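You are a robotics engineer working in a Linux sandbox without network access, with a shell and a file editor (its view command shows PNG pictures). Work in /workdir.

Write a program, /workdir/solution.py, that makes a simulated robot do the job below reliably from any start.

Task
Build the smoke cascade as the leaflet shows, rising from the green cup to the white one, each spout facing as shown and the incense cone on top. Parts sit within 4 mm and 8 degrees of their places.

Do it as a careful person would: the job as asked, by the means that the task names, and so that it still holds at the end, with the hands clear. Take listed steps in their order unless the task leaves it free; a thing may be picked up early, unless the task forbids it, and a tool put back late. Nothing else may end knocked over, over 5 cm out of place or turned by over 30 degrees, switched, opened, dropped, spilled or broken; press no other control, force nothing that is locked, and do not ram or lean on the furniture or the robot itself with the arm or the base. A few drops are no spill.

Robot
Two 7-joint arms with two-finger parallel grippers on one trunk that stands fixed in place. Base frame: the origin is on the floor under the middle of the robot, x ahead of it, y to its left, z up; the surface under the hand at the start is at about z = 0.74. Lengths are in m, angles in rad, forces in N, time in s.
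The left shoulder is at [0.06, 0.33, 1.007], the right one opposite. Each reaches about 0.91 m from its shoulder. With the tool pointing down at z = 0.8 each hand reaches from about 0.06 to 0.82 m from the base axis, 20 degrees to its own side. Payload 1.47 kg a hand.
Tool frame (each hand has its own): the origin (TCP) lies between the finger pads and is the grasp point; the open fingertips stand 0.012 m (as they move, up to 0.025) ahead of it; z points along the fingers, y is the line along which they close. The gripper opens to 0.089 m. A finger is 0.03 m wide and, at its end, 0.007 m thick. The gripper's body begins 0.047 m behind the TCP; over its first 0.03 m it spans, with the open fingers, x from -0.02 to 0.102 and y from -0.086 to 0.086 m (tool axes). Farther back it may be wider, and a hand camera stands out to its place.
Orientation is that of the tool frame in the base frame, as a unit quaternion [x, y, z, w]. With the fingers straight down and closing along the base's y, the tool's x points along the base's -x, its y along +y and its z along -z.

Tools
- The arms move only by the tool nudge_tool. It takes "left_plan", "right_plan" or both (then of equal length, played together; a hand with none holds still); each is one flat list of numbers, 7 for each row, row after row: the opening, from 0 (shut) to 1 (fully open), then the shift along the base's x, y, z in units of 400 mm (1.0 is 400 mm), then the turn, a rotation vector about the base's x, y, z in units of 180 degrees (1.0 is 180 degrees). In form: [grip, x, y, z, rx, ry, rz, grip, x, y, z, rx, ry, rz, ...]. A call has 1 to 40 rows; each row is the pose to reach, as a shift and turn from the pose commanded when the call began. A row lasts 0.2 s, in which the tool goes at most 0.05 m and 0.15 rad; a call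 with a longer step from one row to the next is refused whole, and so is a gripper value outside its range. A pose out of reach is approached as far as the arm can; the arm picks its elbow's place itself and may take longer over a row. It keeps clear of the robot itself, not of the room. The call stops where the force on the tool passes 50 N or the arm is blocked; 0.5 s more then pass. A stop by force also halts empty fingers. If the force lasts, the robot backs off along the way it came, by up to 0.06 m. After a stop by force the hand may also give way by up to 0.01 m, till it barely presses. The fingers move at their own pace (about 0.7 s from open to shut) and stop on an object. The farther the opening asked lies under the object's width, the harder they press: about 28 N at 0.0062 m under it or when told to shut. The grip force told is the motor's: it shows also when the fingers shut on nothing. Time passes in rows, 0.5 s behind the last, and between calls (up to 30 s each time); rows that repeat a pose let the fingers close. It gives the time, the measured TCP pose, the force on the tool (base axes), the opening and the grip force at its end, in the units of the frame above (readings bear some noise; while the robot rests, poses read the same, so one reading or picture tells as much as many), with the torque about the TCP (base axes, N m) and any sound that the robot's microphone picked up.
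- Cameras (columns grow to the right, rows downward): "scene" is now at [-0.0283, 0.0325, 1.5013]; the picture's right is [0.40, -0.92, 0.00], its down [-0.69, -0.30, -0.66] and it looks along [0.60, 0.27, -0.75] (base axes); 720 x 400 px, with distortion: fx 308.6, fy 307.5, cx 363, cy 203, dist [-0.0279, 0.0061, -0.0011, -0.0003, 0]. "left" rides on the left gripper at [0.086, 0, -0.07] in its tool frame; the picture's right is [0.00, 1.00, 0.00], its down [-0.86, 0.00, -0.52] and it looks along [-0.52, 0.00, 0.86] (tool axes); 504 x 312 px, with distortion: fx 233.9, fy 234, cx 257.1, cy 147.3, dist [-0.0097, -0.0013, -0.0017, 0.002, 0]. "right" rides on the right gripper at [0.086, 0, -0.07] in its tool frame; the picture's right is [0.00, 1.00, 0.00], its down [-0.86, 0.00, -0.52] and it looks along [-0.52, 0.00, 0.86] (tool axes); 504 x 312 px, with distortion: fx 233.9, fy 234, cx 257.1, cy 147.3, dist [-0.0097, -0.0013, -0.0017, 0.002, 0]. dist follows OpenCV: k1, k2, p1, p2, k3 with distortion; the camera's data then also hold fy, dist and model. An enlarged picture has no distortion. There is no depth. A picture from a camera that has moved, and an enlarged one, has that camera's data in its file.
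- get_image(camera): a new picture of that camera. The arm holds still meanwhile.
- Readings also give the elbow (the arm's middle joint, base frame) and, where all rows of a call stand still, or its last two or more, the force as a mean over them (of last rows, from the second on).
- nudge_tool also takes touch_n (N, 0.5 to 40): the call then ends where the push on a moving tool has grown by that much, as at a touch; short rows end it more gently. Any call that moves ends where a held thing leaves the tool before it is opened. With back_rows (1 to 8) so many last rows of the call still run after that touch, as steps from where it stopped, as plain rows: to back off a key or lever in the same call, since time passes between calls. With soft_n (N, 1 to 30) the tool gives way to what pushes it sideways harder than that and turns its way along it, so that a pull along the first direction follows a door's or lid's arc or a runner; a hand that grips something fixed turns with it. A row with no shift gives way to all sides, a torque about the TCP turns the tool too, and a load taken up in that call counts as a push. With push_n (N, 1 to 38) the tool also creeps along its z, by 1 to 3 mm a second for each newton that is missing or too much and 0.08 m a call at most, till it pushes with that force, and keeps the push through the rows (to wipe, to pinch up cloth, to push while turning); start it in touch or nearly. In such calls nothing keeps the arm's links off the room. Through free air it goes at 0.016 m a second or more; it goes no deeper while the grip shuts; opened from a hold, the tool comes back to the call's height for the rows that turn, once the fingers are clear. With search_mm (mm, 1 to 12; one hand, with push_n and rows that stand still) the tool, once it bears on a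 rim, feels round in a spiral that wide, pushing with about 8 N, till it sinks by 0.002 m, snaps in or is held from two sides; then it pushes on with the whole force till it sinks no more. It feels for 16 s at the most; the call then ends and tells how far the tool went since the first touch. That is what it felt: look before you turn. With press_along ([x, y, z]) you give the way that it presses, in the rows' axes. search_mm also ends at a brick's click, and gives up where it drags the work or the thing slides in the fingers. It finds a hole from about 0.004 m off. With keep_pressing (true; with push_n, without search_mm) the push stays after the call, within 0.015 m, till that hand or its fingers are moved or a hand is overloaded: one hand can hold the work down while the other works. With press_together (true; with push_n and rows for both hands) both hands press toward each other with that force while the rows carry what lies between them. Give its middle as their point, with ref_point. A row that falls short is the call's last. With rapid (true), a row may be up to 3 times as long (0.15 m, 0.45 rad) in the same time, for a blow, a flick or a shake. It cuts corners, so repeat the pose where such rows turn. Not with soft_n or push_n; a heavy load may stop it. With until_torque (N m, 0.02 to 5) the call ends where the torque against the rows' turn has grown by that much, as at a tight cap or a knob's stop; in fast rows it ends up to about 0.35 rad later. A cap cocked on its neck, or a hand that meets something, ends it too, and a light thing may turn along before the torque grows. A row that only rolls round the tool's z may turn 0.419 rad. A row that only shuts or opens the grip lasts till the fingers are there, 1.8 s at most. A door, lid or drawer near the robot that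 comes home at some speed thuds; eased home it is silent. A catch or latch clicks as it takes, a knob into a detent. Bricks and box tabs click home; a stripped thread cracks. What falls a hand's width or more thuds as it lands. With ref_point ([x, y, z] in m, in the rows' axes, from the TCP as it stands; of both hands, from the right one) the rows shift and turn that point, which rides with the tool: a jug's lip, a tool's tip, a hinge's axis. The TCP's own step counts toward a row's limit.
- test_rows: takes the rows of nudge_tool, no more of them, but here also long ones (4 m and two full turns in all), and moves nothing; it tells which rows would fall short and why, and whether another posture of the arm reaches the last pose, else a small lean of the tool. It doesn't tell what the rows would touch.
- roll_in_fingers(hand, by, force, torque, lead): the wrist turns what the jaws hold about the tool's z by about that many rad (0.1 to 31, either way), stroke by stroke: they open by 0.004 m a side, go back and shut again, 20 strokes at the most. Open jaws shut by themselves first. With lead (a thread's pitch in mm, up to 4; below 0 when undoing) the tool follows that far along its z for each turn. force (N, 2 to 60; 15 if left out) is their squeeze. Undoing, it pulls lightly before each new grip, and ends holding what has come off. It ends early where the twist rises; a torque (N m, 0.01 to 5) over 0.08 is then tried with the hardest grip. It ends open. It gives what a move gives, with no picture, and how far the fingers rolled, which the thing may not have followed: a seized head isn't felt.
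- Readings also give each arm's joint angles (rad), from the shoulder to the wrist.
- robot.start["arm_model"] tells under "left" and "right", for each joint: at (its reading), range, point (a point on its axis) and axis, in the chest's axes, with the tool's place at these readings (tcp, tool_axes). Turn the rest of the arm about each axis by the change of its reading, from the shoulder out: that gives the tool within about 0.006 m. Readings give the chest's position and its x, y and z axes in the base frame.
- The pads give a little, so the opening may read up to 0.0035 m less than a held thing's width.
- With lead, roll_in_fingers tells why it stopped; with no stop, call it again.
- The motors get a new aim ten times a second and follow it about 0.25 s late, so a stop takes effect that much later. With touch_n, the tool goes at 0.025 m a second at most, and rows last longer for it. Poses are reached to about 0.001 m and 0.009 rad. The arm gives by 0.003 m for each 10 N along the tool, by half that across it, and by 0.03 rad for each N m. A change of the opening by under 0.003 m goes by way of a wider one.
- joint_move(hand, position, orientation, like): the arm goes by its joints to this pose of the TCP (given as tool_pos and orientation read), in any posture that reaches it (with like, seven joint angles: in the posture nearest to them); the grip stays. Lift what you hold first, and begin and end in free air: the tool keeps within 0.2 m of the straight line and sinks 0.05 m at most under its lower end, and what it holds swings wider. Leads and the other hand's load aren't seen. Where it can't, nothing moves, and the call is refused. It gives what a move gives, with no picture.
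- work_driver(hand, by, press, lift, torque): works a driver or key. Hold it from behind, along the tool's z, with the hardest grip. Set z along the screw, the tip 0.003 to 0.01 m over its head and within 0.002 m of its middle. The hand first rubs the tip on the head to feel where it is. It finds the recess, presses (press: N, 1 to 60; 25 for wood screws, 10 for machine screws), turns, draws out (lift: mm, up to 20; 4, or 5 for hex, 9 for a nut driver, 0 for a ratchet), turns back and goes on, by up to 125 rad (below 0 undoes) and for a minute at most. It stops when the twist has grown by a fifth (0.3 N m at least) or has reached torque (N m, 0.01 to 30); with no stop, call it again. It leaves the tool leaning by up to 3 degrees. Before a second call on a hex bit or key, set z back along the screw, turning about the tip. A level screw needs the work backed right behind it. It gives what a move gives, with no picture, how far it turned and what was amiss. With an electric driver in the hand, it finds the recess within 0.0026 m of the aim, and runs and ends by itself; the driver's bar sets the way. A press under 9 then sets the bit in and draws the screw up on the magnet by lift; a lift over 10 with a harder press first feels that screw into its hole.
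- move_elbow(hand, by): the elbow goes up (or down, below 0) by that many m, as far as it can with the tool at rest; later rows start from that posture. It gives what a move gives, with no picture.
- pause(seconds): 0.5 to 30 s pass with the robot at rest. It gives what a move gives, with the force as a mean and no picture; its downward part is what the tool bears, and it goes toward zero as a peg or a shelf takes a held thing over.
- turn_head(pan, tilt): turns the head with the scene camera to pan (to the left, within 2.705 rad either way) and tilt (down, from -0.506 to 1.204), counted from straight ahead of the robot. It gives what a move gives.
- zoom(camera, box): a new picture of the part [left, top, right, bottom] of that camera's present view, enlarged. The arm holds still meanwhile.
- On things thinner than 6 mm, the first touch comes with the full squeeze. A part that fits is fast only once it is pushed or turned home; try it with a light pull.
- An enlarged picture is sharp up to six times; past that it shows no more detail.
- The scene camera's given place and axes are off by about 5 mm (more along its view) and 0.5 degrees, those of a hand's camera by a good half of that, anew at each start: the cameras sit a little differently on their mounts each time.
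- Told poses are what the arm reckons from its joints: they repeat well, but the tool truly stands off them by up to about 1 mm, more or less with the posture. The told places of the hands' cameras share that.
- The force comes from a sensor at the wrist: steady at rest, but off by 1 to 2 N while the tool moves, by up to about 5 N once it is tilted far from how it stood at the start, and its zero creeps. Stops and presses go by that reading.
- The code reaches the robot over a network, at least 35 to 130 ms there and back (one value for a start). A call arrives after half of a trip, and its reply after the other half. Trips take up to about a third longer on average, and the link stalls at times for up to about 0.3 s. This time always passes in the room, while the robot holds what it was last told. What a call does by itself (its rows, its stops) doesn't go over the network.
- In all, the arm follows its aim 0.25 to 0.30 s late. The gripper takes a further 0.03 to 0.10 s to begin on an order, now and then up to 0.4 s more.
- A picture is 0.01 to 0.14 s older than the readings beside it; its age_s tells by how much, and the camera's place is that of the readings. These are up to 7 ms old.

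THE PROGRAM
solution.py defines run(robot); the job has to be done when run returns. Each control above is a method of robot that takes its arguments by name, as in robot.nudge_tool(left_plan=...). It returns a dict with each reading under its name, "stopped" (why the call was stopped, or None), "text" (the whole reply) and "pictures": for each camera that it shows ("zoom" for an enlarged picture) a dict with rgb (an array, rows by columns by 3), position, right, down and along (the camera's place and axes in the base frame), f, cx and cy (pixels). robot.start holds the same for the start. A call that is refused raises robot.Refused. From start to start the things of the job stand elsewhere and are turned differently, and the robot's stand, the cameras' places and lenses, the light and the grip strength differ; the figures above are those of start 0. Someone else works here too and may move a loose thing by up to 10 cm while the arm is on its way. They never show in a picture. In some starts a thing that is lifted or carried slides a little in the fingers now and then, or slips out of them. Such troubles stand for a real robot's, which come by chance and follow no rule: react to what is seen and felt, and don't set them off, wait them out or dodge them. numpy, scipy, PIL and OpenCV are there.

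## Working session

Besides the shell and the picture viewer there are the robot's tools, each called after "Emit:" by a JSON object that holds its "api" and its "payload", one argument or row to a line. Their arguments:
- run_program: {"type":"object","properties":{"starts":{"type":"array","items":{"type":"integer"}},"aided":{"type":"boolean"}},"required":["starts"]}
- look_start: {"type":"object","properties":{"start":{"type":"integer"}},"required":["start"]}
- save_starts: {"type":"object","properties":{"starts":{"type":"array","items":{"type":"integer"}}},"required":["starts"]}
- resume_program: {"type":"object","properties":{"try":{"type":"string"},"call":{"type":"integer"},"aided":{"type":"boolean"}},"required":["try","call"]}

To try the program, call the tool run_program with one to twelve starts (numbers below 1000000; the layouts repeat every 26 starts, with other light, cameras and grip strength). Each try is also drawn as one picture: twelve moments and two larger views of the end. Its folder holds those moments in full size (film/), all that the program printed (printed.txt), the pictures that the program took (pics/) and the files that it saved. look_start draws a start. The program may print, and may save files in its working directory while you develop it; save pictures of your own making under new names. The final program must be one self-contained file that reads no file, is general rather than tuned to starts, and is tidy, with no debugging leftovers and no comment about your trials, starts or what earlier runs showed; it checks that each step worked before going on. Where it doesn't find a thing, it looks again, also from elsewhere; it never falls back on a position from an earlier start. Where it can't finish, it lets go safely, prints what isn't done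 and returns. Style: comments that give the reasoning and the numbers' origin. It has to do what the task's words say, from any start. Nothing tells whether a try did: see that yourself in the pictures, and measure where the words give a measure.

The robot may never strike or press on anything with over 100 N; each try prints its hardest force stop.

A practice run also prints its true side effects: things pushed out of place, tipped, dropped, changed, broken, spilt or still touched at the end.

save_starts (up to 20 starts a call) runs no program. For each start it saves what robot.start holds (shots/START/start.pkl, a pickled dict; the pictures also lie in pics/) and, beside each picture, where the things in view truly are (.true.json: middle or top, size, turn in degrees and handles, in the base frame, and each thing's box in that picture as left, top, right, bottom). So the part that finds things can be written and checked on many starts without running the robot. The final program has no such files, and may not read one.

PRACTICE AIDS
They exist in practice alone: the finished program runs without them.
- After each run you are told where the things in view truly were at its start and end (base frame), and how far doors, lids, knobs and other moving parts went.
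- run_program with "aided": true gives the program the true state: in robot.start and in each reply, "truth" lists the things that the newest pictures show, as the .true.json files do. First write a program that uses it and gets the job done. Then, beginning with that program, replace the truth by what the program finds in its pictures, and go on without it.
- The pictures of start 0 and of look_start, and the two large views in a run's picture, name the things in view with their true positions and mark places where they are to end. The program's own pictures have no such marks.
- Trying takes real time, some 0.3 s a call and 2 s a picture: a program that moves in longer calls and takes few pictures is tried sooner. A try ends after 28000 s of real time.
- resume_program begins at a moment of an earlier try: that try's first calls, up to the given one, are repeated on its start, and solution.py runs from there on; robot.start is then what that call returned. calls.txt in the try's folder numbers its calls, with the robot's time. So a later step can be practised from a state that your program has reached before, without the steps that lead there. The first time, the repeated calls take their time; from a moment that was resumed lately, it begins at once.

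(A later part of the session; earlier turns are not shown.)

```bash
cd /workdir/dev; cat src/c_vision.py src/d_arm.py
```

```text
# ---------------------------------------------------------------- pictures

def camera_pose(picture):
    T = pose(picture["position"])
    u, _, vt = np.linalg.svd(np.stack([picture[k] for k in ("right", "down", "along")], 1))
    T[:3, :3] = u @ vt
    return T


def box_round(camera, T, points):
    """The zoom box, of the picture's own shape, that shows the points from camera pose T."""
    size = np.array(camera["rgb"].shape[1::-1])
    q = apply(inv(T), points)
    uv = q[:, :2] / np.maximum(q[:, 2:], 0.01) * camera["f"] + [camera["cx"], camera["cy"]]
    low, high = np.clip(uv.min(0), 0, size), np.clip(uv.max(0), 0, size)
    half = size / 2 * np.clip(((high - low) / size).max(), 1 / 6, 1)
    middle = np.clip((low + high) / 2, half, size - half)
    return np.r_[middle - half, middle + half]


def sample(image, uv):
    """An image's values at pixel positions of any shape; zero outside."""
    flat = uv.astype(np.float32, copy=False).reshape(-1, uv.shape[-2], 2)
    parts = [cv2.remap(image, flat[i:i + 30000], None, cv2.INTER_LINEAR)
             for i in range(0, len(flat), 30000)]
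    return np.concatenate(parts).reshape(uv.shape[:-1] + image.shape[2:])


class View:
    """An enlarged, hence undistorted, picture and the camera's pose for it."""

    def __init__(self, picture, T):
        self.T, self.eye = T, T[:3, 3]
        self.f, self.centre = picture["f"], np.array([picture["cx"], picture["cy"]])
        self.rgb = picture["rgb"].astype(np.float32)
        self.size = np.array(self.rgb.shape[1::-1])
        self.hand = []          # (mesh, pose) of the fingers and of what they hold
        self.fields = {}

    def project(self, points):
        q = (points - self.eye) @ self.T[:3, :3]
        return q[..., :2] / np.maximum(q[..., 2:], 0.01) * self.f + self.centre

    def shows(self, points):
        uv = self.project(points)
        return ((uv > 3) & (uv < self.size - 4)).all(-1)

    def scale(self, point):
        """Pixels to the metre at that point."""
        return self.f / max((point - self.eye) @ self.T[:3, 2], 0.05)

    def field(self, blur):
        """The direction of the colour edges at that blur (px), as cos and sin of twice the
        angle: near length 1 on an edge, whether faint or strong, near 0 on a plain surface."""
        blur = 1.3 ** round(np.log(max(blur, 0.8)) / np.log(1.3))
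        if blur not in self.fields:
            image = cv2.GaussianBlur(self.rgb, (0, 0), blur)
            # So scaled, a slope reads as the step in grey levels across the edge.
            gx, gy = (cv2.Sobel(image, cv2.CV_32F, *d) * np.float32(0.3 * np.hypot(blur, 1))
                      for d in ((1, 0), (0, 1)))
            xx, yy, xy = (gx * gx).mean(2), (gy * gy).mean(2), (gx * gy).mean(2)
            faint = 2.5 + 0.025 * image.mean(2)
            self.fields[blur] = np.dstack([xx - yy, 2 * xy]) / (xx + yy + faint ** 2)[..., None]
        return self.fields[blur]


def outline(view, mesh, T, others=(), count=200):
    """Evenly spread points on the visible edges of a mesh at pose T, and the edges' normals
    in the picture. others are (mesh, pose) of things that may stand in the way."""
    eye = apply(inv(T), view.eye)
    front = (((eye - mesh.centre) * mesh.normal).sum(1) > 0)[mesh.sides]
    drawn = (front[:, 0] != front[:, 1]) | (mesh.crease & front.any(1))
    ends = mesh.V[np.vstack([mesh.edges[drawn], mesh.lines])]
    along = np.diff(view.project(apply(T, ends)), axis=1)[:, 0]
    length = np.minimum(norm(along), 2000)
    total = np.cumsum(length)
    marks = (np.arange(count) + 0.5) / count * total[-1]
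    k = np.searchsorted(total, marks)
    share = ((total[k] - marks) / length[k])[:, None]
    own = ends[k, 0] * share + ends[k, 1] * (1 - share)
    points = apply(T, own)
    seen = ~mesh.hides(eye, own)
    for other, place in others:
        back = inv(place)
        seen[seen] = ~other.hides(apply(back, view.eye), apply(back, points[seen]))
    return points[seen], unit(along[k[seen]])[:, ::-1] * [1, -1]


def agreement(view, points, normals, shifts, blur):
    """How well the picture's edges run along an outline (1 at best), for each shift of it."""
    q = ((points - view.eye) @ view.T[:3, :3]).astype(np.float32)
    d = (shifts @ view.T[:3, :3]).astype(np.float32)
    depth = np.float32(view.f) / (q[:, 2] + d[:, 2:])
    uv = np.dstack([(q[:, k] + d[:, k:k + 1]) * depth + np.float32(view.centre[k]) for k in (0, 1)])
    twice = np.stack([normals[:, 0] ** 2 - normals[:, 1] ** 2, 2 * normals.prod(1)], 1)
    return sample(view.field(blur), uv).reshape(len(d), -1) @ twice.astype(np.float32).ravel() / len(q)


def search(view, mesh, poses, shifts, step, others=(), count=150):
    """The agreement for every pose (rows) and shift (columns), these about step apart."""
    scores = np.zeros((len(poses), len(shifts)))
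    for row, T in zip(scores, poses):
        points, normals = outline(view, mesh, T, others, count)
        if len(points) > count / 15:
            row[:] = agreement(view, points, normals, shifts, 0.4 * step * view.scale(points.mean(0)))
    return scores


def best_of(shots, poses, shifts, step):
    scores = sum(search(view, mesh, poses, shifts, step, others) for view, mesh, others in shots)
    i, j = np.unravel_index(scores.argmax(), scores.shape)
    return shifted(poses[i], shifts[j])


def nearest_edges(view, uv, normals, window):
    """The offsets (px) along the normals to the nearest clear colour edges, and their weights."""
    if "soft" not in view.fields:
        view.fields["soft"] = cv2.GaussianBlur(view.rgb, (0, 0), 0.7)
    s = np.arange(-window - 1, window + 1.01, 0.5)
    line = uv[:, None] + normals[:, None] * s[:, None]
    aside = normals[:, None, ::-1] * [1.5, -1.5]
    profile = sum(cv2.remap(view.fields["soft"], (line + k * aside).astype(np.float32), None,
                            cv2.INTER_CUBIC, borderMode=cv2.BORDER_REPLICATE) for k in (-1, 0, 1)) / 3
    slope = norm(profile[:, 2:] - profile[:, :-2]) / np.sqrt(3)
    left, middle, right, s = slope[:, :-2], slope[:, 1:-1], slope[:, 2:], s[2:-2]
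    merit = ((middle >= right) & (middle > left)) * np.minimum(middle, 10) * np.exp(-0.8 * (s / window) ** 2)
    at = np.arange(len(uv)), merit.argmax(1)
    a, b, c = left[at], middle[at], right[at]
    offset = s[at[1]] + np.clip(0.25 * (a - c) / (a - 2 * b + c - 1e-9), -0.5, 0.5)
    return offset, (merit[at] > 0) * (b > 1.5) * b * b / (b * b + 9)


def fit(shots, T, frame, slack, expected=None):
    """The pose near T that lays the outlines of shots (view, mesh, others) on the edges of
    their pictures. slack says how far it may shift along and turn about the axes of frame,
    as standard deviations from the expected pose (T, unless given)."""
    home = inv(frame) @ (T if expected is None else expected)
    for window in (1.5 * MM, 1.0 * MM, 0.7 * MM, 0.5 * MM, 0.5 * MM):
        rows = []
        for view, mesh, others in shots:
            points, normals = outline(view, mesh, T, others, 400)
            inside = view.shows(points)
            points, normals = points[inside], normals[inside]
            if len(points) < 10:
                continue
            width = max(2.0, window * view.scale(points.mean(0)))
            uv = view.project(points)
            offset, weight = nearest_edges(view, uv, normals, width)
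            lever = points - frame[:3, 3]
            moves = list(frame[:3, :3].T) + [np.cross(axis, lever) for axis in frame[:3, :3].T]
            slopes = [((view.project(points + 1e-6 * m) - uv) * normals).sum(1) * 1e6 for m in moves]
            rows.append(np.column_stack(slopes + [offset, weight, np.full(len(uv), width)]))
        if not rows:
            break
        rows = np.vstack(rows)
        J, (offset, weight, width) = rows[:, :6], rows[:, 6:].T
        gone = inv(frame) @ T @ inv(home)
        gone = np.r_[gone[:3, 3], turn_between(np.eye(4), gone)]
        hold, change = 1 / np.maximum(slack, 1e-6) ** 2, np.zeros(6)
        for round_ in range(8):     # Cauchy weights shed the edges of other things
            w = weight / (1 + (round_ > 0) * ((offset - J @ change) / (0.25 * width)) ** 2)
            change = np.linalg.solve(J.T @ (J * w[:, None]) + np.diag(hold), J.T @ (w * offset) - hold * gone)
        T = frame @ pose(change[:3], change[3:]) @ inv(frame) @ T
    return T


def match(view, mesh, T, others=()):
    """The agreement at fine detail, and the share of the whole outline that is in sight."""
    whole = len(outline(view, mesh, T, (), 400)[0])
    points, normals = outline(view, mesh, T, others, 400)
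    inside = view.shows(points)
    if inside.sum() < 10:
        return 0.0, 0.0
    blur = 0.25 * MM * view.scale(points.mean(0))
    return agreement(view, points[inside], normals[inside], np.zeros((1, 3)), blur)[0], inside.sum() / whole


# ---------------------------------------------------------------- the arms

WIDEST = 0.0888                 # the gripper's full opening
DOWN = pose(turn=(0, np.pi, 0))
MOUNT = pose((0.086, 0, -0.0703), (0, -31.13 * DEG, 0)) @ pose(turn=(0, 0, np.pi / 2))


class Trouble(Exception):
    """A step did not work; the message says what was seen or felt."""


def tool_at(point, yaw, tilt=0.0):
    """A tool pose with the fingers down. They point away from the camera's side by tilt,
    and at yaw 0 the camera rides on the robot's side."""
    return pose(point, (0, 0, yaw)) @ pose(turn=(0, -tilt, 0)) @ DOWN


def hull(narrow, wide):
    """Boxes in the tool frame (low and high corners; y for one side) that hold the gripper
    at all openings from narrow to wide. The sizes are from side views of it."""
    y0, y1, tip = narrow / 2 / MM, wide / 2 / MM, fingertip(narrow) / MM
    boxes = np.array([(-15.5, 15.5, y0, y1 + 7, tip - 40, tip),         # plate
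                      (-8, 8, y0, y1 + 14, tip - 50, tip - 8),          # its backing
                      (-15, 15, y0, y1 + 20, -60, tip - 36),            # the linkage, in steps
                      (-15, 15, y0, y1 + 34, -80, tip - 46),
                      (-10, 10, y0, y1 + 53, -90, tip - 53),
                      (-25, 35, -55, 55, -100, -43),                    # body
                      (-42, 42, -55, 55, -250, -100),                   # body and wrist
                      (-60, -30, -20, 20, -122, -82),                   # plug
                      (70, 115, -16, 16, -102, -62),                    # camera
                      (35, 85, -6, 6, -130, -88)]) * MM                 # its strut
    return boxes[:, 0::2], boxes[:, 1::2]


def gap(T, boxes, cloud):
    """The least distance from boxes at pose T (mirrored in y) to the points of a cloud,
    each less its doubt (fourth column), and the height of the boxes over the table."""
    middle, half = (boxes[1] + boxes[0]) / 2, (boxes[1] - boxes[0]) / 2
    lowest = (middle @ T[2, :3] - 2 * np.maximum(middle[:, 1] * T[2, 1], 0) - half @ np.abs(T[2, :3])).min()
    near = cloud[cloud[:, 2] + cloud[:, 3] > T[2, 3] + lowest - 0.03]
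    x, y, z = apply(inv(T), near[:, :3]).T
    least = min(np.min(np.maximum(np.maximum(abs(x - m[0]) - h[0], abs(abs(y) - m[1]) - h[1]),
                                  abs(z - m[2]) - h[2]) - near[:, 3], initial=0.03)
                for m, h in zip(middle, half))
    return least, T[2, 3] + lowest - TABLE


class Arm:
    def __init__(self, robot, side):
        self.robot, self.side, self.reply = robot, side, robot.start
        self.sign = 1 if side == "left" else -1
        self.shoulder = np.array([0.06, 0.33 * self.sign, 1.007])
        self.rest = tool_at((0.26, 0.52 * self.sign, 1.09), 0.76 * self.sign + np.pi)
        self.mount = MOUNT          # the camera's true place on the tool, once measured
        self.offset = np.zeros(3)   # between the tool's place by the camera and by the readings
        self.aim = self.measured()  # the commanded pose, from which rows are counted
        self.opening = self.width()
        self.load, self.grip = None, None       # the held part and its pose in the tool frame

    def reading(self, name):
        return self.reply[f"{self.side}_{name}"]

    def width(self):
        return self.reading("width")

    def squeezes(self):
        """Empty fingers get to the opening that was asked, and then the motor rests."""
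        return self.reading("gripper_force") > 3 and self.width() > self.opening + 0.8 * MM

    def measured(self):
        return pose(self.reading("tool_pos") + self.offset,
                    Rotation.from_quat(self.reading("orientation")).as_rotvec())

    def posture(self, T):
        """The reach left at pose T, and the last joint's turn there (0 with the camera on
        the far side). From the arm's model: the wrist lies 0.247 m behind the TCP and
        0.076 m off the tool's axis, and at most 0.649 m from the shoulder."""
        z = T[:3, 2]
        span = T[:3, 3] - 0.247 * z - self.shoulder
        out = unit(span - (span @ z) * z)
        reach = norm(span - 0.076 * out)
        return min(0.649 - reach, reach - 0.2), np.arctan2(-out @ T[:3, 1], out @ T[:3, 0])

    def reaches(self, T):
        """The last joint stops at 3.05 rad; the rest of that is for the elbow's own drift."""
        reach, roll = self.posture(T)
        return reach > 0.01 and abs(roll) < 2.7

    def room(self, T, cloud):
        """The gap of the hand and its load to the things at pose T, and to the table."""
        gaps = [gap(T, hull(self.width(), self.width()), cloud)]
        if self.load:
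            gaps.append(gap(T @ self.grip, (self.load.corners[:1], self.load.corners[-1:]), cloud))
        return np.min(gaps, 0)

    def line(self, A, B, step=0.04, turn_step=0.13):
        """Poses on the straight way from A to B, turning the way round that the wrist can."""
        def parts(T):
            lean = swing(-UP, T[:3, 2])
            bearing = np.arctan2(*(T[:3, 3] - self.shoulder)[1::-1])
            roll = self.posture(T)[1]
            if abs(roll) > 2.7:     # near half a turn only the joint's reading tells which way round
                joint = -self.sign * self.reading("joint angles")[6]
                roll = joint + wrap(roll - joint)
            return lean, yaw_of(pose(turn=-lean) @ T @ DOWN), bearing - roll
        (lean0, yaw0, free0), (lean1, yaw1, free1) = parts(A), parts(B)
        turn = free1 - free0 + wrap(yaw1 - yaw0 - free1 + free0)
        way = B[:3, 3] - A[:3, 3]
        n = int(max(norm(way) / step, np.hypot(turn, norm(lean1 - lean0)) / turn_step)) + 1
        return [pose(A[:3, 3] + way * t, lean0 + (lean1 - lean0) * t) @ upright(0, 0, 0, yaw0 + turn * t) @ DOWN
                for t in np.arange(1, n + 1) / n]

    def rows(self, poses):
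        grip = np.clip(self.opening / WIDEST, 0, 1)
        return {f"{self.side}_plan": [float(x) for T in poses for x in
                                      (grip, *(T - self.aim)[:3, 3] / 0.4, *turn_between(self.aim, T) / np.pi)]}

    def move(self, T, step=0.04):
        """Straight to T through free air; the last row is repeated to let the arm settle."""
        poses = self.line(self.aim, T, step) + [T]
        for i in range(0, len(poses), 40):
            self.reply = self.robot.nudge_tool(**self.rows(poses[i:i + 40]))
            self.aim, at = poses[i:i + 40][-1], self.measured()
            if self.reply["stopped"] or norm((at - self.aim)[:3, 3]) > 5 * MM or norm(turn_between(at, self.aim)) > 0.05:
                self.aim = at
                raise Trouble(f"the {self.side} arm: {self.reply['stopped'] or 'it fell short'}")

    def lower(self, depth, force):
        """Down by depth or until something pushes back by force; returns what is left of depth."""
        T = shifted(self.aim, -UP * depth)
        self.reply = self.robot.nudge_tool(**self.rows(self.line(self.aim, T, 3 * MM)[-40:]), touch_n=force)
        at = self.measured()
        self.aim = shifted(T, UP * (at[2, 3] - T[2, 3])) if self.reply["stopped"] else T
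        return at[2, 3] - T[2, 3]

    def open_to(self, width):
        self.opening = min(width, WIDEST)
        self.reply = self.robot.nudge_tool(**self.rows([self.aim] * 2))

    def zoom(self, box):
        """A picture from the hand. Its camera data are finer than the tool's readings, so
        the tool's pose is taken from them."""
        picture = self.robot.zoom(camera=self.side, box=[float(b) for b in box])["pictures"]["zoom"]
        self.aim = camera_pose(picture) @ inv(MOUNT)
        self.offset = self.aim[:3, 3] - self.reading("tool_pos")
        view = View(picture, self.aim @ self.mount)
        view.hand = [(finger_mesh(self.width(), linkage=True), self.aim)]
        if self.load:
            view.hand.append((self.load.mesh, self.aim @ self.grip))
        return view

    def look(self, points):
        return self.zoom(box_round(self.robot.start["pictures"][self.side], self.aim @ self.mount, points))

    def calibrate(self):
        """Measures how the camera sits on its mount from the fingers at three openings."""
        shots = []
        for width in (0.014, 0.04, 0.066):
            self.open_to(width)
            view = self.look(grid((-0.02, 0.02), (-0.05, 0.05), (-0.005, 0.026)) @ self.aim[:3, :3].T + self.aim[:3, 3])
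            view.T, view.eye = MOUNT, MOUNT[:3, 3]
            shots.append((view, finger_mesh(self.width()), ()))
        shifts = grid(*[np.arange(-13, 14) * MM] * 3)
        T = best_of(shots, [np.eye(4)], shifts, MM)
        # The spread is that which the robot's description gives for the mount, or a little more.
        T = fit(shots, T, MOUNT, np.r_[[5 * MM] * 3, [0.3 * DEG] * 3], np.eye(4))
        good = np.mean([match(view, mesh, T)[0] for view, mesh, _ in shots]) > 0.35
        if good:
            self.mount = inv(T) @ MOUNT
        return good
```

```bash
cd /workdir/dev; cat src/e_bench.py
```

```text
# ---------------------------------------------------------------- the things on the table

GOOD = 0.3          # a match above this is the thing itself: true ones reach 0.5, chance 0.2
ROUGH = 0.02        # the doubt after a search: the scene camera's half degree, and its mount


class Thing:
    """period is the turn after which it looks the same (0 if it is round); step (mm) and turns
    are the spacing and the number of yaws of the search for it; for tint see tint()."""

    def __init__(self, name, mesh, period, step, turns, tint, spacing=2.5 * MM):
        self.name, self.mesh, self.period, self.tint = name, mesh, period, np.array(tint)
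        self.step, self.yaws = step * MM, np.arange(turns) * period / turns
        self.skin = mesh.cloud(spacing)
        self.corners = grid(*zip(mesh.V.min(0), mesh.V.max(0)))
        self.radius = norm(self.corners - self.corners.mean(0)).max()
        self.height = mesh.V[:, 2].max()
        self.rests = [np.eye(4)]    # the ways it can stand or lie on a table
        self.pose = None            # None while it is not known, or in a hand
        self.last = None            # where it was before that
        self.doubt = 0.0            # how far off the pose may be
        self.on = None              # the thing that carries it

    def middle(self, T=None):
        return apply(self.pose if T is None else T, self.corners.mean(0))

    def top(self, T=None):
        """The top of its axis while it stands, else its middle."""
        T = self.pose if T is None else T
        return apply(T, (0, 0, self.height)) if T[2, 2] > 0.9 else self.middle(T)

    def base(self):
        """The thing on the table that carries this one, else itself."""
        return self.on.base() if self.on else self

    def spins(self):
        """The turns about its own axis that make no difference."""
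        return [upright(0, 0, 0, a) for a in np.arange(0, 6.28, self.period or np.pi / 8)]


class Part(Thing):
    def fits(self, support, seat, entry, push):
        """It belongs at pose seat in the support's frame, which it enters by entry (mm);
        push (N) is the force that tells it is home."""
        self.support, self.seat, self.entry, self.push = support, seat, entry * MM, push

    def held_at(self, width, yaws, heights, offsets):
        """The holds to choose from, as (cost, tool pose in the part's frame), best first.
        The axis at one of the heights (mm) meets the pads 5 mm from the fingertips and one of
        the offsets (mm) from their middle. The tool tilts about the closing line only, since
        the pads would turn the part at any other tilt."""
        self.width, self.holds = width * MM, []
        for yaw, (rank, z), offset, tilt in itertools.product(
                yaws, enumerate(heights), offsets, (0, 8, -8, 16, -16, 24, -24, 33, -33)):
            T = tool_at((0, 0, z * MM), yaw, tilt * DEG) @ pose((offset * MM, 0, 5 * MM - fingertip(self.width)))
            self.holds.append((abs(tilt) / 10 + abs(offset) / 8 + rank, T))
        self.holds.sort(key=lambda hold: hold[0])

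    def goal(self):
        T = self.support.pose @ self.seat
        return upright(*T[:3, 3], yaw_of(T))


def level_grid(reach, step):
    steps = np.arange(-round(reach / step), round(reach / step) + 1) * step
    return grid(steps, steps, [0.0])


def colour(view, points):
    """The median colour at those points, as logarithms of red, green and blue."""
    points = points[view.shows(points)]
    return np.log(np.median(sample(view.rgb, view.project(points)), 0) + 5) if len(points) else np.zeros(3)


def in_sight(eye, points, blockers):
    seen = np.ones(len(points), bool)
    for mesh, T in blockers:
        seen &= ~mesh.hides(apply(inv(T), eye), apply(inv(T), points))
    return seen


def tint(view, thing, T, blockers):
    """Brightness, redness and blueness of a thing at pose T against the table round it,
    which takes out the light and the camera's cast."""
    points = apply(T, thing.skin[::len(thing.skin) // 80 + 1])
    ring = circle(1, 0) * (thing.radius + 0.02) + [*thing.middle(T)[:2], TABLE]
    r, g, b = (colour(view, points[in_sight(view.eye, points, [(thing.mesh, T), *blockers])])
               - colour(view, ring[in_sight(view.eye, ring, blockers)]))
    return np.array([g, r - g, b - g])


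class Bench:
    """What stands where, and how that is read from pictures."""

    def __init__(self):
        self.basin = Thing("basin", basin_mesh(), 2 * np.pi, 6, 24, (-1.1, 0.04, -0.05))
        self.leaflet = Thing("leaflet", leaflet_mesh(), 2 * np.pi, 10, 120, (-0.1, 0.02, -0.02), 6 * MM)
        self.holder = Thing("stem holder", holder_mesh(), np.pi, 6, 45, (-0.5, 0.2, -0.3))
        self.parts = []             # in the leaflet's order
        tints = (-0.57, -0.27, -0.31), (-0.4, 0.19, -0.63), (-0.83, -0.24, 0.32), (-0.2, 0.03, -0.07)
        for (name, length, (x, y), glaze, R, spout), cup_tint in zip(TIERS, tints):
            stem = Part(f"{name} stem", stem_mesh(length), np.pi / 2, 3, 4, (-1.1, 0.3, -0.25))
            stem.fits(self.basin, upright(x * MM, y * MM, STEM_FOOT * MM), SOCKET_TOP - STEM_FOOT, 5)
            stem.held_at(12, [0], (length - 10, length - 6), (0, 5, -5, 8, -8))
            cup = Part(f"{glaze} cup", cup_mesh(R), 2 * np.pi, 3.5, 8, cup_tint)
            cup.fits(stem, upright(0, 0, (length - CUP_DEPTH) * MM, spout), CUP_DEPTH, 4)
            # The pads lie on the flats between two scallops, as far from the spout as can be.
            cup.held_at(1.9 * R, np.array([1, -1, 7, 9]) * np.pi / 8, (24,), (0,))
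            self.parts += [stem, cup]
        self.stems, self.cups = self.parts[0::2], self.parts[1::2]
        collar = Part("collar", collar_mesh(), 0, 2.5, 1, (-0.57, 0.2, -0.7))
        collar.fits(cup, pose((0, 0, COLLAR_SEAT * MM)), CUP_RIM - COLLAR_SEAT, 3)
        collar.held_at(24, [0], (24, 26), (0, 5, -5, 8, -8))
        cone = Part("incense cone", cone_mesh(), 0, 2.5, 1, (-1.0, 0.45, -0.42))
        cone.fits(collar, pose((0, 0, POCKET_FLOOR * MM)), COLLAR_TOP - POCKET_FLOOR, 3)
        cone.held_at(15, [0], (14.5, 16.5), (0, 5, -5, 8, -8))
        self.parts += [collar, cone]
        self.things = [self.basin, self.leaflet, self.holder, *self.parts]

    def known(self, but=()):
        return [t for t in self.things if t.pose is not None and t not in but]

    def family(self, thing):
        """The thing and all that it carries."""
        return [thing] + [t for other in self.things if other.on is thing for t in self.family(other)]

    def set(self, thing, T, doubt):
        """A new pose for a thing; all that is put together with it goes along."""
        for other in self.family(thing.base()):
            if other is not thing:
                other.pose, other.doubt = T @ inv(thing.pose) @ other.pose, doubt
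        thing.pose, thing.doubt = T, doubt

    def cloud(self, but=()):
        """Points on all known things, with the doubt as a fourth column."""
        clouds = [np.column_stack([apply(t.pose, t.skin), np.full(len(t.skin), t.doubt)]) for t in self.known(but)]
        return np.vstack(clouds + [np.zeros((0, 4))])

    def blockers(self, view, thing, T):
        """The meshes, with their poses, that may hide some of a thing at pose T."""
        ray, found, family = thing.middle(T) - view.eye, list(view.hand), self.family(thing.base())
        for other in self.known([thing]):
            place = T @ inv(thing.pose) @ other.pose if other in family else other.pose
            to = other.middle(place) - view.eye
            if norm(to - ray * np.clip(to @ ray / (ray @ ray), 0, 1)) < thing.radius + other.radius:
                found.append((other.mesh, place))
        return found

    def shots(self, view, thing, T):
        """What fit() needs for a thing at pose T. All that is put together with it counts as
        one body, so that a dark stem's end is placed by the whole basin."""
        shots = [(view, thing.mesh, self.blockers(view, thing, T))]
        for other in self.family(thing.base()):
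            if other is not thing:
                place = inv(thing.pose) @ other.pose
                if view.shows(apply(T @ place, other.skin[::10])).any():
                    shots.append((view, other.mesh.moved(place), self.blockers(view, other, T @ place)))
        return shots

    def settle(self, view, thing, T, reach, turn):
        """The best pose on the same level within reach and turn of T, its match, and the
        share of it that is in sight."""
        base = thing.base()
        if not base.period and abs(T[2, 2]) > 0.9:
            turn = 0
        finest = max(0.8 * MM, 1 / view.scale(thing.middle(T)))
        expected, slack = T, np.array([reach, reach, 0, 0, 0, turn / 4])
        while True:
            step = max(reach / 5, finest)
            n = int(np.ceil(turn * base.radius / step / 2))
            poses = [turned(T, UP * turn * k / max(n, 1), thing.top(T)) for k in range(-n, n + 1)]
            T = best_of(self.shots(view, thing, T), poses, level_grid(reach, step), step)
            if step == finest:
                break
            reach, turn = 1.5 * step, min(turn, 3 * step / base.radius)
        fits = []
        for start in (T, expected) if norm((T - expected)[:3, 3]) < 5 * MM else (T,):
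            shots = self.shots(view, thing, start)
            T = fit(shots, start, pose(thing.top(start)), slack, expected)
            matches = np.array([match(view, mesh, T, others) for _, mesh, others in shots])
            fits.append((matches.prod(1).sum(), T, *matches[0]))
        return max(fits, key=lambda f: f[0])[1:]

    def faced(self, view, thing, T):
        """T, or the look-alike of it that the picture favours; None if the picture can't tell.
        The basin's sockets stand the same after half a turn, but for their colours; a cup is
        the same after an eighth of a turn, but for its spout."""
        others = self.blockers(view, thing, T)
        if thing is self.basin:
            rims = [apply(T, circle(11.5, SOCKET_TOP, 16, *tier[2]) * MM) for tier in TIERS[1:3]]
            r, _, b = np.subtract(*[colour(view, rim[in_sight(view.eye, rim, others)]) for rim in rims])
            if r - b < -0.3:        # the yellow socket's place is bluer than the blue one's
                return self.settle(view, thing, T @ upright(0, 8 * MM, 0, np.pi), 3 * MM, DEG)[0]
            return T if r - b > 0.3 or len(self.family(thing)) > 1 else None
        if thing in self.cups and T[2, 2] > 0.9:
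            poses = [T @ upright(0, 0, 0, k * np.pi / 4) for k in range(8)]
            scores = []
            for P in poses:
                points, normals = outline(view, thing.mesh, P, others, 800)
                spout = (apply(inv(P), points)[:, 0] > thing.corners[:, 1].max() + MM) & view.shows(points)
                scores.append(spout.sum() > 8 and agreement(view, points[spout], normals[spout], np.zeros((1, 3)),
                                                            0.4 * MM * view.scale(T[:3, 3]))[0])
            second, first = np.argsort(scores)[-2:]
            return poses[first] if scores[first] > max(scores[second] + 0.15, 0.3) else None
        return T

    def track(self, view, thing):
        """Brings a thing's pose up to date from a hand's picture; False if it isn't seen there."""
        rough = thing.doubt > 5 * MM
        turn = min(0.6, max(3 * thing.doubt, 4 * MM) / thing.base().radius)
        T, score, share = self.settle(view, thing, thing.pose, max(1.5 * thing.doubt, 4 * MM), turn)
        if score < GOOD or share < (0.5 if rough else 0.1):
            return False
        if rough:
            T = self.faced(view, thing, T)
        if T is not None:
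            self.set(thing, T, max(0.5 * MM, 1.5 / view.scale(thing.middle(T))))
        return T is not None

    def candidates(self, view, thing, centre, reach):
        """Poses on the table within reach of centre where the picture's edges suit the thing."""
        cells = level_grid(reach, thing.step) + [*centre[:2], TABLE]
        cells = cells[view.shows(cells + UP * 0.015) & (norm((cells - centre)[:, :2]) < reach)]
        # Within a tile the thing is seen from nearly the same side, so one outline will do.
        tiles = np.unique(np.round(cells[:, :2] / (0.4 * (view.eye[2] - TABLE))), axis=0, return_inverse=True)[1]
        poses = [upright(0, 0, 0, yaw) @ rest for rest in thing.rests for yaw in thing.yaws]
        if thing is self.leaflet:   # it faces the robot
            poses = [T for T in poses if T[:2, 0] @ unit(centre[:2]) > 0.6]
        best, which = np.zeros(len(cells)), np.zeros(len(cells), int)
        for tile in (tiles.ravel() == k for k in np.unique(tiles)):
            middle = cells[tile].mean(0)
            scores = search(view, thing.mesh, [shifted(T, middle) for T in poses], cells[tile] - middle,
                            thing.step, count=100)
            best[tile], which[tile] = scores.max(0), scores.argmax(0)
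        while len(best) and best.max() > 0.25:
            k = best.argmax()
            yield shifted(poses[which[k]], cells[k])
            best[norm(cells - cells[k]) < 0.5 * thing.radius] = 0

    def find(self, views, thing, centre, reach):
        """Searches the table in these pictures for a thing, by its edges and its colour."""
        found = []
        for view in views:
            for T in itertools.islice(self.candidates(view, thing, centre, reach), 15):
                others = self.blockers(view, thing, T)
                if (abs(tint(view, thing, T, others) - thing.tint) < (0.7, 0.17, 0.25)).all() \
                        and in_sight(view.eye, thing.middle(T)[None], others)[0]:
                    T, score, share = self.settle(view, thing, T, 1.5 * thing.step, thing.period / len(thing.yaws))
                    found.append((score * min(share / 0.7, 1), T, view))
                    if found[-1][0] > 0.6:
                        break
        score, T, view = max(found, key=lambda f: f[0], default=(0, None, None))
        if score > 0.4:
            faced = self.faced(view, thing, T)
            self.set(thing, T if faced is None else faced, ROUGH)
        return score > 0.4

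    def sort_stems(self, view):
        """Tells from a picture of the holder which stem stands in which of its holes."""
        holes = [self.holder.pose @ pose((x * MM, 0, STEM_FOOT * MM)) for x in SLOTS]
        scores = np.zeros((4, 4))
        for (i, stem), (j, hole) in itertools.product(enumerate(self.stems), enumerate(holes)):
            points, normals = outline(view, stem.mesh, hole, count=400)
            end = points[:, 2] > stem.top(hole)[2] - 6 * MM
            scores[i, j] = agreement(view, points[end], normals[end], level_grid(3 * MM, MM),
                                     0.5 * MM * view.scale(hole[:3, 3])).max()
        order = max(itertools.permutations(range(4)), key=lambda order: scores[range(4), order].sum())
        for stem, j in zip(self.stems, order):
            stem.pose, stem.doubt, stem.on = holes[j], self.holder.doubt, self.holder
        return scores[range(4), order].min() > GOOD
```

```bash
cd /workdir/dev; cat src/f_job.py
```

```text
# ---------------------------------------------------------------- the job

CLEAR = 0.015       # the gap kept on the way
HOVER = 0.045       # the height over a grasp from which the part is looked at
PLAY = 0.005        # each finger's distance from a part on the way down to it
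LET_GO = 0.003      # and on leaving it
SQUEEZE = 0.005     # asked under a part's width: about 20 N, and empty fingers read plainly less


def blocked(eye, point, cloud):
    """Whether the cloud comes within 4 mm of the line of sight, short of its last 10 mm."""
    way, to = unit(eye - point), cloud[:, :3] - point
    along = to @ way
    return bool(((along > 0.01) & ((to * to).sum(1) - along ** 2 < 0.004 ** 2)).any())


def ball(centre, radius):
    return centre + np.vstack([np.eye(3), -np.eye(3)]) * radius


class Builder:
    def __init__(self, robot):
        self.robot, self.bench = robot, Bench()
        self.arms = [Arm(robot, side) for side in ("left", "right")]
        self.arm = None             # the arm at work; the other one rests
        self.gaze = robot.start["head pan, tilt"][0]
        self.spots = []             # places that are known to be on the table

    # ------------------------------------------------------------ getting about

    def route(self, arm, B):
        """Two points by way of which the arm and its load get to pose B, clear of all."""
        cloud = self.bench.cloud()

        def free(P, Q, gap_, height):
            return all(arm.posture(T)[0] > 0.005 and (arm.room(T, cloud) > (gap_, height)).all()
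                       for T in arm.line(P, Q, 0.012, 0.12)[::-1])

        def exits(E):
            """Open places next to an end. Nothing overhangs, so straight up is always free."""
            inward = unit((arm.shoulder - E[:3, 3]) * [1, 1, 0])
            sides = [0 * UP, 0.06 * inward, 0.14 * inward, 0.07 * np.cross(UP, inward), -0.07 * np.cross(UP, inward)]
            gap_, height = np.minimum(arm.room(E, cloud) - MM, (CLEAR, 0.04))
            for up, side in itertools.product((0, 0.025, 0.05, 0.08, 0.12, 0.17, 0.23), sides):
                T = shifted(E, UP * up + side)
                if (arm.posture(T)[0] > 0.005 and (arm.room(T, cloud) > (CLEAR, 0.04)).all()
                        and (not side.any() or free(E, T, gap_, height))):
                    yield T, up + 1.5 * norm(side)

        if norm((B - arm.aim)[:3, 3]) < 0.03 and free(arm.aim, B, 3 * MM, 3 * MM):
            return []
        pairs = itertools.product(exits(arm.aim), exits(B))
        for (P, _), (Q, _) in sorted(pairs, key=lambda pair: pair[0][1] + pair[1][1]):
            if free(P, Q, CLEAR, 0.04):
                return [P, Q]
        raise Trouble(f"no free way for the {arm.side} arm")

    def travel(self, arm, T):
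        if self.arm not in (None, arm):
            self.park()
        self.arm = arm
        for stop in self.route(arm, T) + [T]:
            if norm((stop - arm.aim)[:3, 3]) > 0.5 * MM or norm(turn_between(stop, arm.aim)) > 0.3 * DEG:
                arm.move(stop)

    def park(self):
        if self.arm:
            self.travel(self.arm, self.arm.rest)
            self.arm = None

    # ------------------------------------------------------------ looking

    def scene_views(self, centre, patches):
        """Pictures from the head of patches of table (ahead, left, half depth, half width)."""
        self.park()
        bearing = np.arctan2(centre[1], centre[0])
        # The head is 0.76 m above the table.
        self.robot.turn_head(pan=float(bearing), tilt=float(np.arctan2(0.76, norm(centre[:2]))))
        T = camera_pose(self.robot.get_image(camera="scene")["pictures"]["scene"])
        for x, y, dx, dy in patches:
            points = apply(upright(*centre[:2], TABLE, bearing), grid((x - dx, x + dx), (y - dy, y + dy), (0, 0.04)))
            box = box_round(self.robot.start["pictures"]["scene"], T, points)
            picture = self.robot.zoom(camera="scene", box=[float(b) for b in box])["pictures"]["zoom"]
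            yield View(picture, camera_pose(picture))

    def hand_views(self, point, radius, ignore=()):
        """Pictures of what lies within radius of a point, each from another side."""
        options, taken = [], []
        holding = self.arm and self.arm.load
        for arm, turn, tilt, far in itertools.product(
                [self.arm] if holding else self.arms, np.arange(16) * np.pi / 8, (0, 0.3, -0.3), (0, 0.08, 0.16)):
            T = tool_at((0, 0, 0), turn, tilt)
            # The point is put above the picture's middle, since the fingers show below it.
            T = shifted(T, point - apply(T @ MOUNT, np.array([0, -0.15, 1]) * (0.17 + radius + far)))
            if arm.reaches(T) and arm.posture(T)[0] > 0.025:
                effort = norm((T - arm.aim)[:3, 3]) + 0.1 * abs(arm.posture(T)[1] - arm.posture(arm.aim)[1])
                options.append((effort + 0.3 * (arm is not self.arm) + 0.5 * abs(tilt) + 4 * far, arm, T))
        for _, arm, T in sorted(options, key=lambda option: option[0]):
            eye = apply(T, MOUNT[:3, 3])
            if (all(unit(eye - point) @ other < 0.85 for other in taken)
                    and (arm.room(T, self.bench.cloud()) > (CLEAR + 0.005, 0.06)).all()
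                    and not blocked(eye, point, self.bench.cloud(ignore))):
                taken.append(unit(eye - point))
                self.travel(arm, T)
                yield arm.look(ball(point, radius))

    def inspect(self, thing):
        """A close look at a thing, from a second side if need be; its neighbours profit too."""
        bench = self.bench
        # Of the leaflet, only the foot comes near the hands, and it needs a corner to be placed.
        point = apply(thing.pose, (0.03, 0, 0.05)) if thing is bench.leaflet else thing.middle()
        radius = min(thing.radius + 0.025 + thing.doubt, 0.23)
        for view in itertools.islice(self.hand_views(point, radius, bench.family(thing)), 2):
            if bench.track(view, thing):
                for other in bench.known([thing]):
                    if other.doubt > 5 * MM and not other.on and view.shows(apply(other.pose, other.corners)).all():
                        bench.track(view, other)
                return view
        return None

    def search_for(self, thing):
        """Looks round the place where a thing last was, then over the whole table."""
        bench = self.bench
        last = thing.last if thing.pose is None else thing.middle()
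        last = np.r_[(bench.basin.middle() if last is None else last)[:2], TABLE]
        if len(bench.family(thing)) == 1:
            thing.pose, thing.last, thing.on = None, last, None
        # Things are moved by 0.1 m at most; the first look covers that.
        near = 0.12 + thing.radius / 2
        for view in itertools.islice(self.hand_views(last, near, bench.family(thing)), 2):
            if bench.find([view], thing, last, 0.16) and self.inspect(thing):
                return
        if not (self.arm and self.arm.load):
            centre = bench.basin.middle()
            if bench.find(list(self.scene_views(centre, TILES)), thing, centre, 0.6) and self.inspect(thing):
                return
        around = apply(upright(*bench.basin.middle()[:2], TABLE, np.arctan2(*bench.basin.middle()[1::-1])),
                       grid((-0.14, 0.08), (-0.4, -0.2, 0, 0.2, 0.4), [0]))
        for spot in sorted(around, key=lambda spot: norm(spot - last)):
            for view in itertools.islice(self.hand_views(spot, 0.14), 1):
                if bench.find([view], thing, spot, 0.2) and self.inspect(thing):
                    return
        raise Trouble(f"the {thing.name} is not to be seen")

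    def relocate(self, thing):
        """For a thing that isn't where it was thought to be. Its carrier may have been moved."""
        if thing.on:
            self.relocate(thing.base())
        if thing.pose is None or not self.inspect(thing):
            self.search_for(thing)

    def survey(self):
        bench = self.bench
        for arm in self.arms:
            calibrated = arm.calibrate()
            arm.move(shifted(arm.aim, UP * max(0, arm.rest[2, 3] - arm.aim[2, 3])))
            arm.move(arm.rest)
            if not (calibrated or arm.calibrate()):
                print(f"The {arm.side} camera's mount could not be measured; its given place is used.")
        for pan in self.gaze + np.array([0, 0.6, -0.6]):
            centre = np.array([0.6 * np.cos(pan), 0.6 * np.sin(pan), TABLE])
            wide, = self.scene_views(centre, [(0.1, 0, 0.35, 0.45)])
            if bench.find([wide], bench.basin, centre, 0.4):
                break
        else:
            raise Trouble("the basin is not to be seen")
        centre = bench.basin.middle()
        wide, *tiles = self.scene_views(centre, [(0.15, 0, 0.35, 0.4)] + TILES)
        bench.find([wide], bench.leaflet, centre, 0.5)
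        if bench.find(tiles, bench.holder, centre, 0.55):
            bench.sort_stems(max(tiles, key=lambda view: view.shows(apply(bench.holder.pose, bench.holder.corners) + UP * 0.05).sum()))
        for part in bench.parts:
            if part not in bench.stems:
                bench.find(tiles, part, centre, 0.6)
        self.spots = [t.middle() for t in bench.known([bench.leaflet])]
        for thing in (bench.basin, bench.leaflet, bench.holder):
            if thing.pose is None or thing.doubt > 5 * MM:
                self.relocate(thing)

    # ------------------------------------------------------------ choosing a hold

    def rate(self, arm, part, T, cloud, play, rise, watched):
        """The cost of having the tool at T round the part; infinite where that can't be."""
        reach, roll = arm.posture(T)
        if not (arm.reaches(T) and arm.reaches(shifted(T, UP * rise))):
            return np.inf
        room, height = gap(T, hull(part.width, part.width + 2 * play), cloud)
        if min(room, height - MM) < 0:
            return np.inf
        hidden = blocked(apply(T, MOUNT[:3, 3]) + UP * rise, watched, cloud)
        return (3 * max(0, 1 - reach / 0.05) + 6 * max(0, abs(roll) - 2.1) ** 2
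                + 5 * max(0, 1 - room / (3 * MM)) + 4 * hidden)

    def best_spin(self, arm, part, place, hold, cloud, at_goal):
        """Of the part's equivalent poses at a place, the best for this hold: (cost, pose)."""
        play, rise = (LET_GO, part.entry + 0.02) if at_goal else (PLAY, HOVER)
        watched = apply(place, UP * (part.entry + 2 * MM)) if at_goal else part.top(place)
        rated = [(self.rate(arm, part, place @ spin @ hold, cloud, play, rise, watched)
                  + 0.1 * abs(arm.posture(place @ spin @ hold)[1] - arm.posture(arm.aim)[1]), place @ spin)
                 for spin in part.spins()]
        return min(rated, key=lambda r: r[0])

    def plan_move(self, part, source, target, to_goal):
        """The best (cost, arm, pose at the source, hold) that takes a part from source to target."""
        cloud, best = self.bench.cloud([part]), (np.inf, None, None, None)
        clouds = [cloud[norm((cloud[:, :3] - T[:3, 3])[:, :2]) < 0.25] for T in (source, target)]
        for (cost, hold), arm in itertools.product(part.holds, self.arms):
            cost += 0.5 * (arm is not self.arm)
            if cost < best[0]:
                there, start = self.best_spin(arm, part, source, hold, clouds[0], False)
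                if cost + there < best[0]:
                    cost += there + self.best_spin(arm, part, target, hold, clouds[1], to_goal)[0]
                    best = min(best, (cost, arm, start, hold), key=lambda plan: plan[0])
        return best

    def free_spots(self, part):
        """Open places on the table. It is convex, so all between two known spots is on it."""
        cloud = self.bench.cloud([part])[::5, :2]
        spots = {tuple(np.round((a + (b - a) * t)[:2] / 0.04) * 0.04)
                 for a in self.spots for b in self.spots for t in (0, 0.25, 0.5)}
        spots = [s for s in map(np.array, spots) if norm(cloud - s).min() > part.radius + 0.025]
        return sorted(spots, key=lambda s: max(norm(s - arm.shoulder[:2]) for arm in self.arms))

    def plan(self, part):
        """(arm, pose at the source, hold, stopover); the stopover is None where one hold
        serves all the way, else a pose on the table from which the next one does."""
        cost, *direct = self.plan_move(part, part.pose, part.goal(), True)
        best = (cost, *direct, None)
        if cost > 8:
            for spot, yaw in itertools.product(self.free_spots(part)[:4], part.yaws):
                stopover = upright(*spot, TABLE, yaw)
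                second = 4 + self.plan_move(part, stopover, part.goal(), True)[0]
                if second < best[0]:
                    first, *way = self.plan_move(part, part.pose, stopover, False)
                    best = min(best, (first + second, *way, stopover), key=lambda plan: plan[0])
        if best[0] == np.inf:
            raise Trouble(f"no hold on the {part.name} is free and in reach")
        return best[1:]

    # ------------------------------------------------------------ handling

    def pick(self, part):
        """Takes a part up; returns the stopover where it has to be put down again, if any."""
        bench = self.bench
        if part.pose is None or part.doubt > 5 * MM:
            self.relocate(part)
        for _ in range(4):
            arm, start, hold, stopover = self.plan(part)
            if abs(arm.opening - part.width - 2 * PLAY) > MM:
                arm.open_to(part.width + 2 * PLAY)
            self.travel(arm, shifted(start @ hold, UP * HOVER))
            part.pose = start
            if not bench.track(arm.look(ball(part.top() - UP * 0.012, 0.045)), part):
                self.relocate(part)
            elif norm(part.top() - part.top(start)) < 6 * MM:
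                break
        else:
            raise Trouble(f"the {part.name} is not where it was a moment before")
        grasp = part.pose @ hold
        arm.move(shifted(grasp, UP * 0.025))
        left = arm.lower(0.025, 4)
        if left > 1.5 * MM:
            raise Trouble(f"the hand met something on its way down to the {part.name}")
        arm.open_to(part.width - SQUEEZE)
        if not arm.squeezes() or arm.width() > part.width + 2.5 * MM:
            width = arm.width()
            arm.open_to(part.width + 2 * PLAY)
            raise Trouble(f"the fingers shut to {width / MM:.1f} mm on the {part.name}")
        rise = 0.016 + 0.012 if part.on else 0.02
        arm.load, arm.grip = part, inv(shifted(grasp, UP * left)) @ part.pose
        part.last, part.pose, part.on = part.middle(), None, None
        arm.move(shifted(arm.aim, UP * rise), 0.008)
        return stopover

    def check_grip(self, arm, view):
        """Measures how the part lies between the pads. They leave it free to slide in their
        own plane and to turn about the closing line."""
        part, fingers = arm.load, view.hand[:-1]
        if not arm.squeezes():
            raise Trouble(f"the {part.name} has left the fingers")
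        T = expected = arm.aim @ arm.grip
        frame = arm.aim @ pose((0, 0, fingertip(part.width) - 5 * MM))
        for reach, turn, step in ((0.012, 0.2, 1.5 * MM), (0.003, 0.04, 0.6 * MM)):
            steps = np.arange(-reach, reach + step / 2, step)
            poses = [turned(T, frame[:3, 1] * a, frame[:3, 3]) for a in np.linspace(-turn, turn, 2 * int(turn * part.height / step / 2 + 1) + 1)]
            T = best_of([(view, part.mesh, fingers)], poses, grid(steps, [0], steps) @ frame[:3, :3].T, step)
        spin = (part.period > 0) * DEG
        firm = np.array([MM, 0.1 * MM, 0.02 * MM, 0.1 * DEG, 0.3 * DEG, spin / 2])
        loose = np.array([0.5 * MM, 0.1 * MM, MM, 0.1 * DEG, DEG, spin / 2])
        fits = [fit([(view, part.mesh, fingers)], start, frame, slack, expected) for start, slack in ((expected, firm), (T, loose))]
        scores = [match(view, part.mesh, T, fingers)[0] for T in fits]
        T = fits[int(scores[1] > scores[0] + 0.04)]
        if max(scores) < GOOD:
            raise Trouble(f"the {part.name} is not to be seen between the fingers")
        arm.grip = inv(arm.aim) @ T
        view.hand[-1] = (part.mesh, T)

    def approach(self, arm, place, at_goal):
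        """Brings the load over a place, a little aside where it would hide what it is to
        enter; returns the turn about the part's axis that was chosen."""
        part, cloud = arm.load, self.bench.cloud()
        cost, T = self.best_spin(arm, part, place, inv(arm.grip), cloud, at_goal)
        if cost == np.inf:
            raise Trouble(f"the {part.name} can't be put in place as it is held")
        tool, entry = T @ inv(arm.grip), part.entry * at_goal
        mouth = apply(place, circle(5, entry / MM, 4) * MM)
        back = unit(tool[:3, 0] * [-1, -1, 0])
        options = []
        for up, aside in itertools.product((0.012, 0.02, 0.03, 0.045, 0.06), (0, 0.012, 0.025, 0.04)):
            over = shifted(tool, UP * (entry + up) + back * aside)
            if arm.reaches(over) and arm.room(over, cloud)[0] > (4 * MM if aside else -1):
                seen = in_sight(apply(over, MOUNT[:3, 3]), mouth, [(part.mesh, over @ arm.grip)])
                options.append((up + aside + 0.03 * (~seen).sum() * at_goal, over))
        self.travel(arm, min(options, key=lambda option: option[0])[1])
        return inv(place) @ T

    def insert(self, arm):
        """Fits the load to its support and lets go. It is home when it meets resistance at the
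        right height; after any other end the hand backs off and looks again."""
        part, bench = arm.load, self.bench
        misses = 0
        for _ in range(9):
            spin = self.approach(arm, part.goal(), True)
            mouth = apply(part.goal(), UP * part.entry)
            before = arm.aim @ arm.grip
            view = arm.look(np.vstack([ball(mouth, 0.032), apply(before, part.corners * 1.2)]))
            self.check_grip(arm, view)
            if not bench.track(view, part.support):
                self.relocate(part.support)
                continue
            if norm(apply(part.goal(), UP * part.entry) - mouth) > 5 * MM or norm(turn_between(before, arm.aim @ arm.grip)) > 0.06:
                continue
            # A picture is least sure along its line of sight, so further tries feel along that.
            sideways = unit(arm.aim[:3, 0] * [1, 1, 0]) * (0, 0, 1.3, -1.3, 2.4, -2.4)[misses] * MM
            home = shifted(part.goal() @ spin @ inv(arm.grip), sideways)
            arm.move(shifted(home, UP * (part.entry + 0.008)), 0.015)
            arm.move(shifted(home, UP * (part.entry + 0.004)), 0.015)
            beyond = 0.003
            left = arm.lower(part.entry + 0.004 + beyond, part.push) - beyond
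            if 1.5 * MM < left < part.entry - MM:        # past the rim, but it drags
                left = arm.lower(left + beyond, 2 * part.push) - beyond
            if left < 2 * MM and self.seated(arm):
                self.release(arm, part.goal() @ spin)
                return
            arm.move(shifted(arm.aim, UP * (home[2, 3] + part.entry + 0.01 - arm.aim[2, 3])), 0.008)
            misses += 1
            if misses > 5:
                break
        raise Trouble(f"the {part.name} does not go home")

    def seated(self, arm):
        """Whether the load, still held, stands straight and deep enough; a part that has
        given way between the pads lets the hand sink just as well."""
        part = arm.load
        arm.move(shifted(arm.aim, UP * (arm.measured()[2, 3] - arm.aim[2, 3])))
        grip = arm.grip
        view = arm.look(apply(arm.aim @ grip, part.corners * 1.3))
        view.hand = [(t.mesh, t.pose) for t in self.bench.known() if t is part.support] + view.hand
        self.check_grip(arm, view)
        off, arm.grip = inv(part.goal()) @ arm.aim @ arm.grip, grip
        return lean_of(off) < 5 * DEG and norm(off[:3, 3]) < 3 * MM

    def set_down(self, arm, place):
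        """Stands the load on the table."""
        part = arm.load
        spin = self.approach(arm, place, False)
        self.check_grip(arm, arm.look(apply(arm.aim @ arm.grip, part.corners * 1.3)))
        arm.move(shifted(place @ spin @ inv(arm.grip), UP * 0.008))
        arm.lower(0.014, 3)
        self.release(arm, place @ spin)

    def release(self, arm, T):
        part, arm.load = arm.load, None
        part.pose, part.doubt = T, MM
        arm.open_to(part.width + 2 * LET_GO)
        arm.move(shifted(arm.aim, UP * HOVER), 0.012)

    def in_place(self, part, view):
        """Whether the picture shows the part where it belongs, with some of the 4 mm and
        8 degrees that are allowed to spare."""
        bench = self.bench
        bench.track(view, part.support.base() if part in bench.cups else part.support)
        part.pose = part.goal()
        if not bench.track(view, part):
            return False
        off = inv(part.goal()) @ part.pose
        good = norm(off[:3, 3]) < 3 * MM and (not part.period or abs(wrap(yaw_of(off), part.period)) < 6 * DEG)
        if good:
            part.pose, part.on = part.goal(), part.support
        return good

    def fit_part(self, part):
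        for _ in range(3):
            if not (self.arm and self.arm.load):
                stopover = self.pick(part)
                if stopover is not None:
                    self.set_down(self.arm, stopover)
                    continue
            self.insert(self.arm)
            if self.in_place(part, self.arm.look(ball(part.top() - UP * 0.012, 0.045))):
                return
            raise Trouble(f"the {part.name} is not seen in its place")

    def recover(self):
        """After a step that failed: notes a lost load and gets the hand up and out."""
        arm = self.arm
        if arm is None:
            return
        if arm.load and not arm.squeezes():
            arm.load.last, arm.load = arm.load.middle(arm.aim @ arm.grip), None
        if arm.room(arm.aim, self.bench.cloud()).min() < CLEAR and arm.posture(shifted(arm.aim, UP * 0.03))[0] > 0:
            arm.move(shifted(arm.aim, UP * 0.03), 0.012)

    def build(self):
        self.survey()
        for part in self.bench.parts:
            for attempt in range(4):
                try:
                    self.fit_part(part)
                    break
                except Trouble as trouble:
                    print(f"Trying again: {trouble}.")
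                    self.recover()
            else:
                raise Trouble(f"the {part.name} could not be fitted")
        self.park()


TILES = [(x, y, 0.16, 0.28) for x in (-0.13, 0.15) for y in (-0.25, 0.25)]


def run(robot):
    builder = Builder(robot)
    try:
        builder.build()
    except Trouble as trouble:
        print(f"Not finished: {trouble}.")
```

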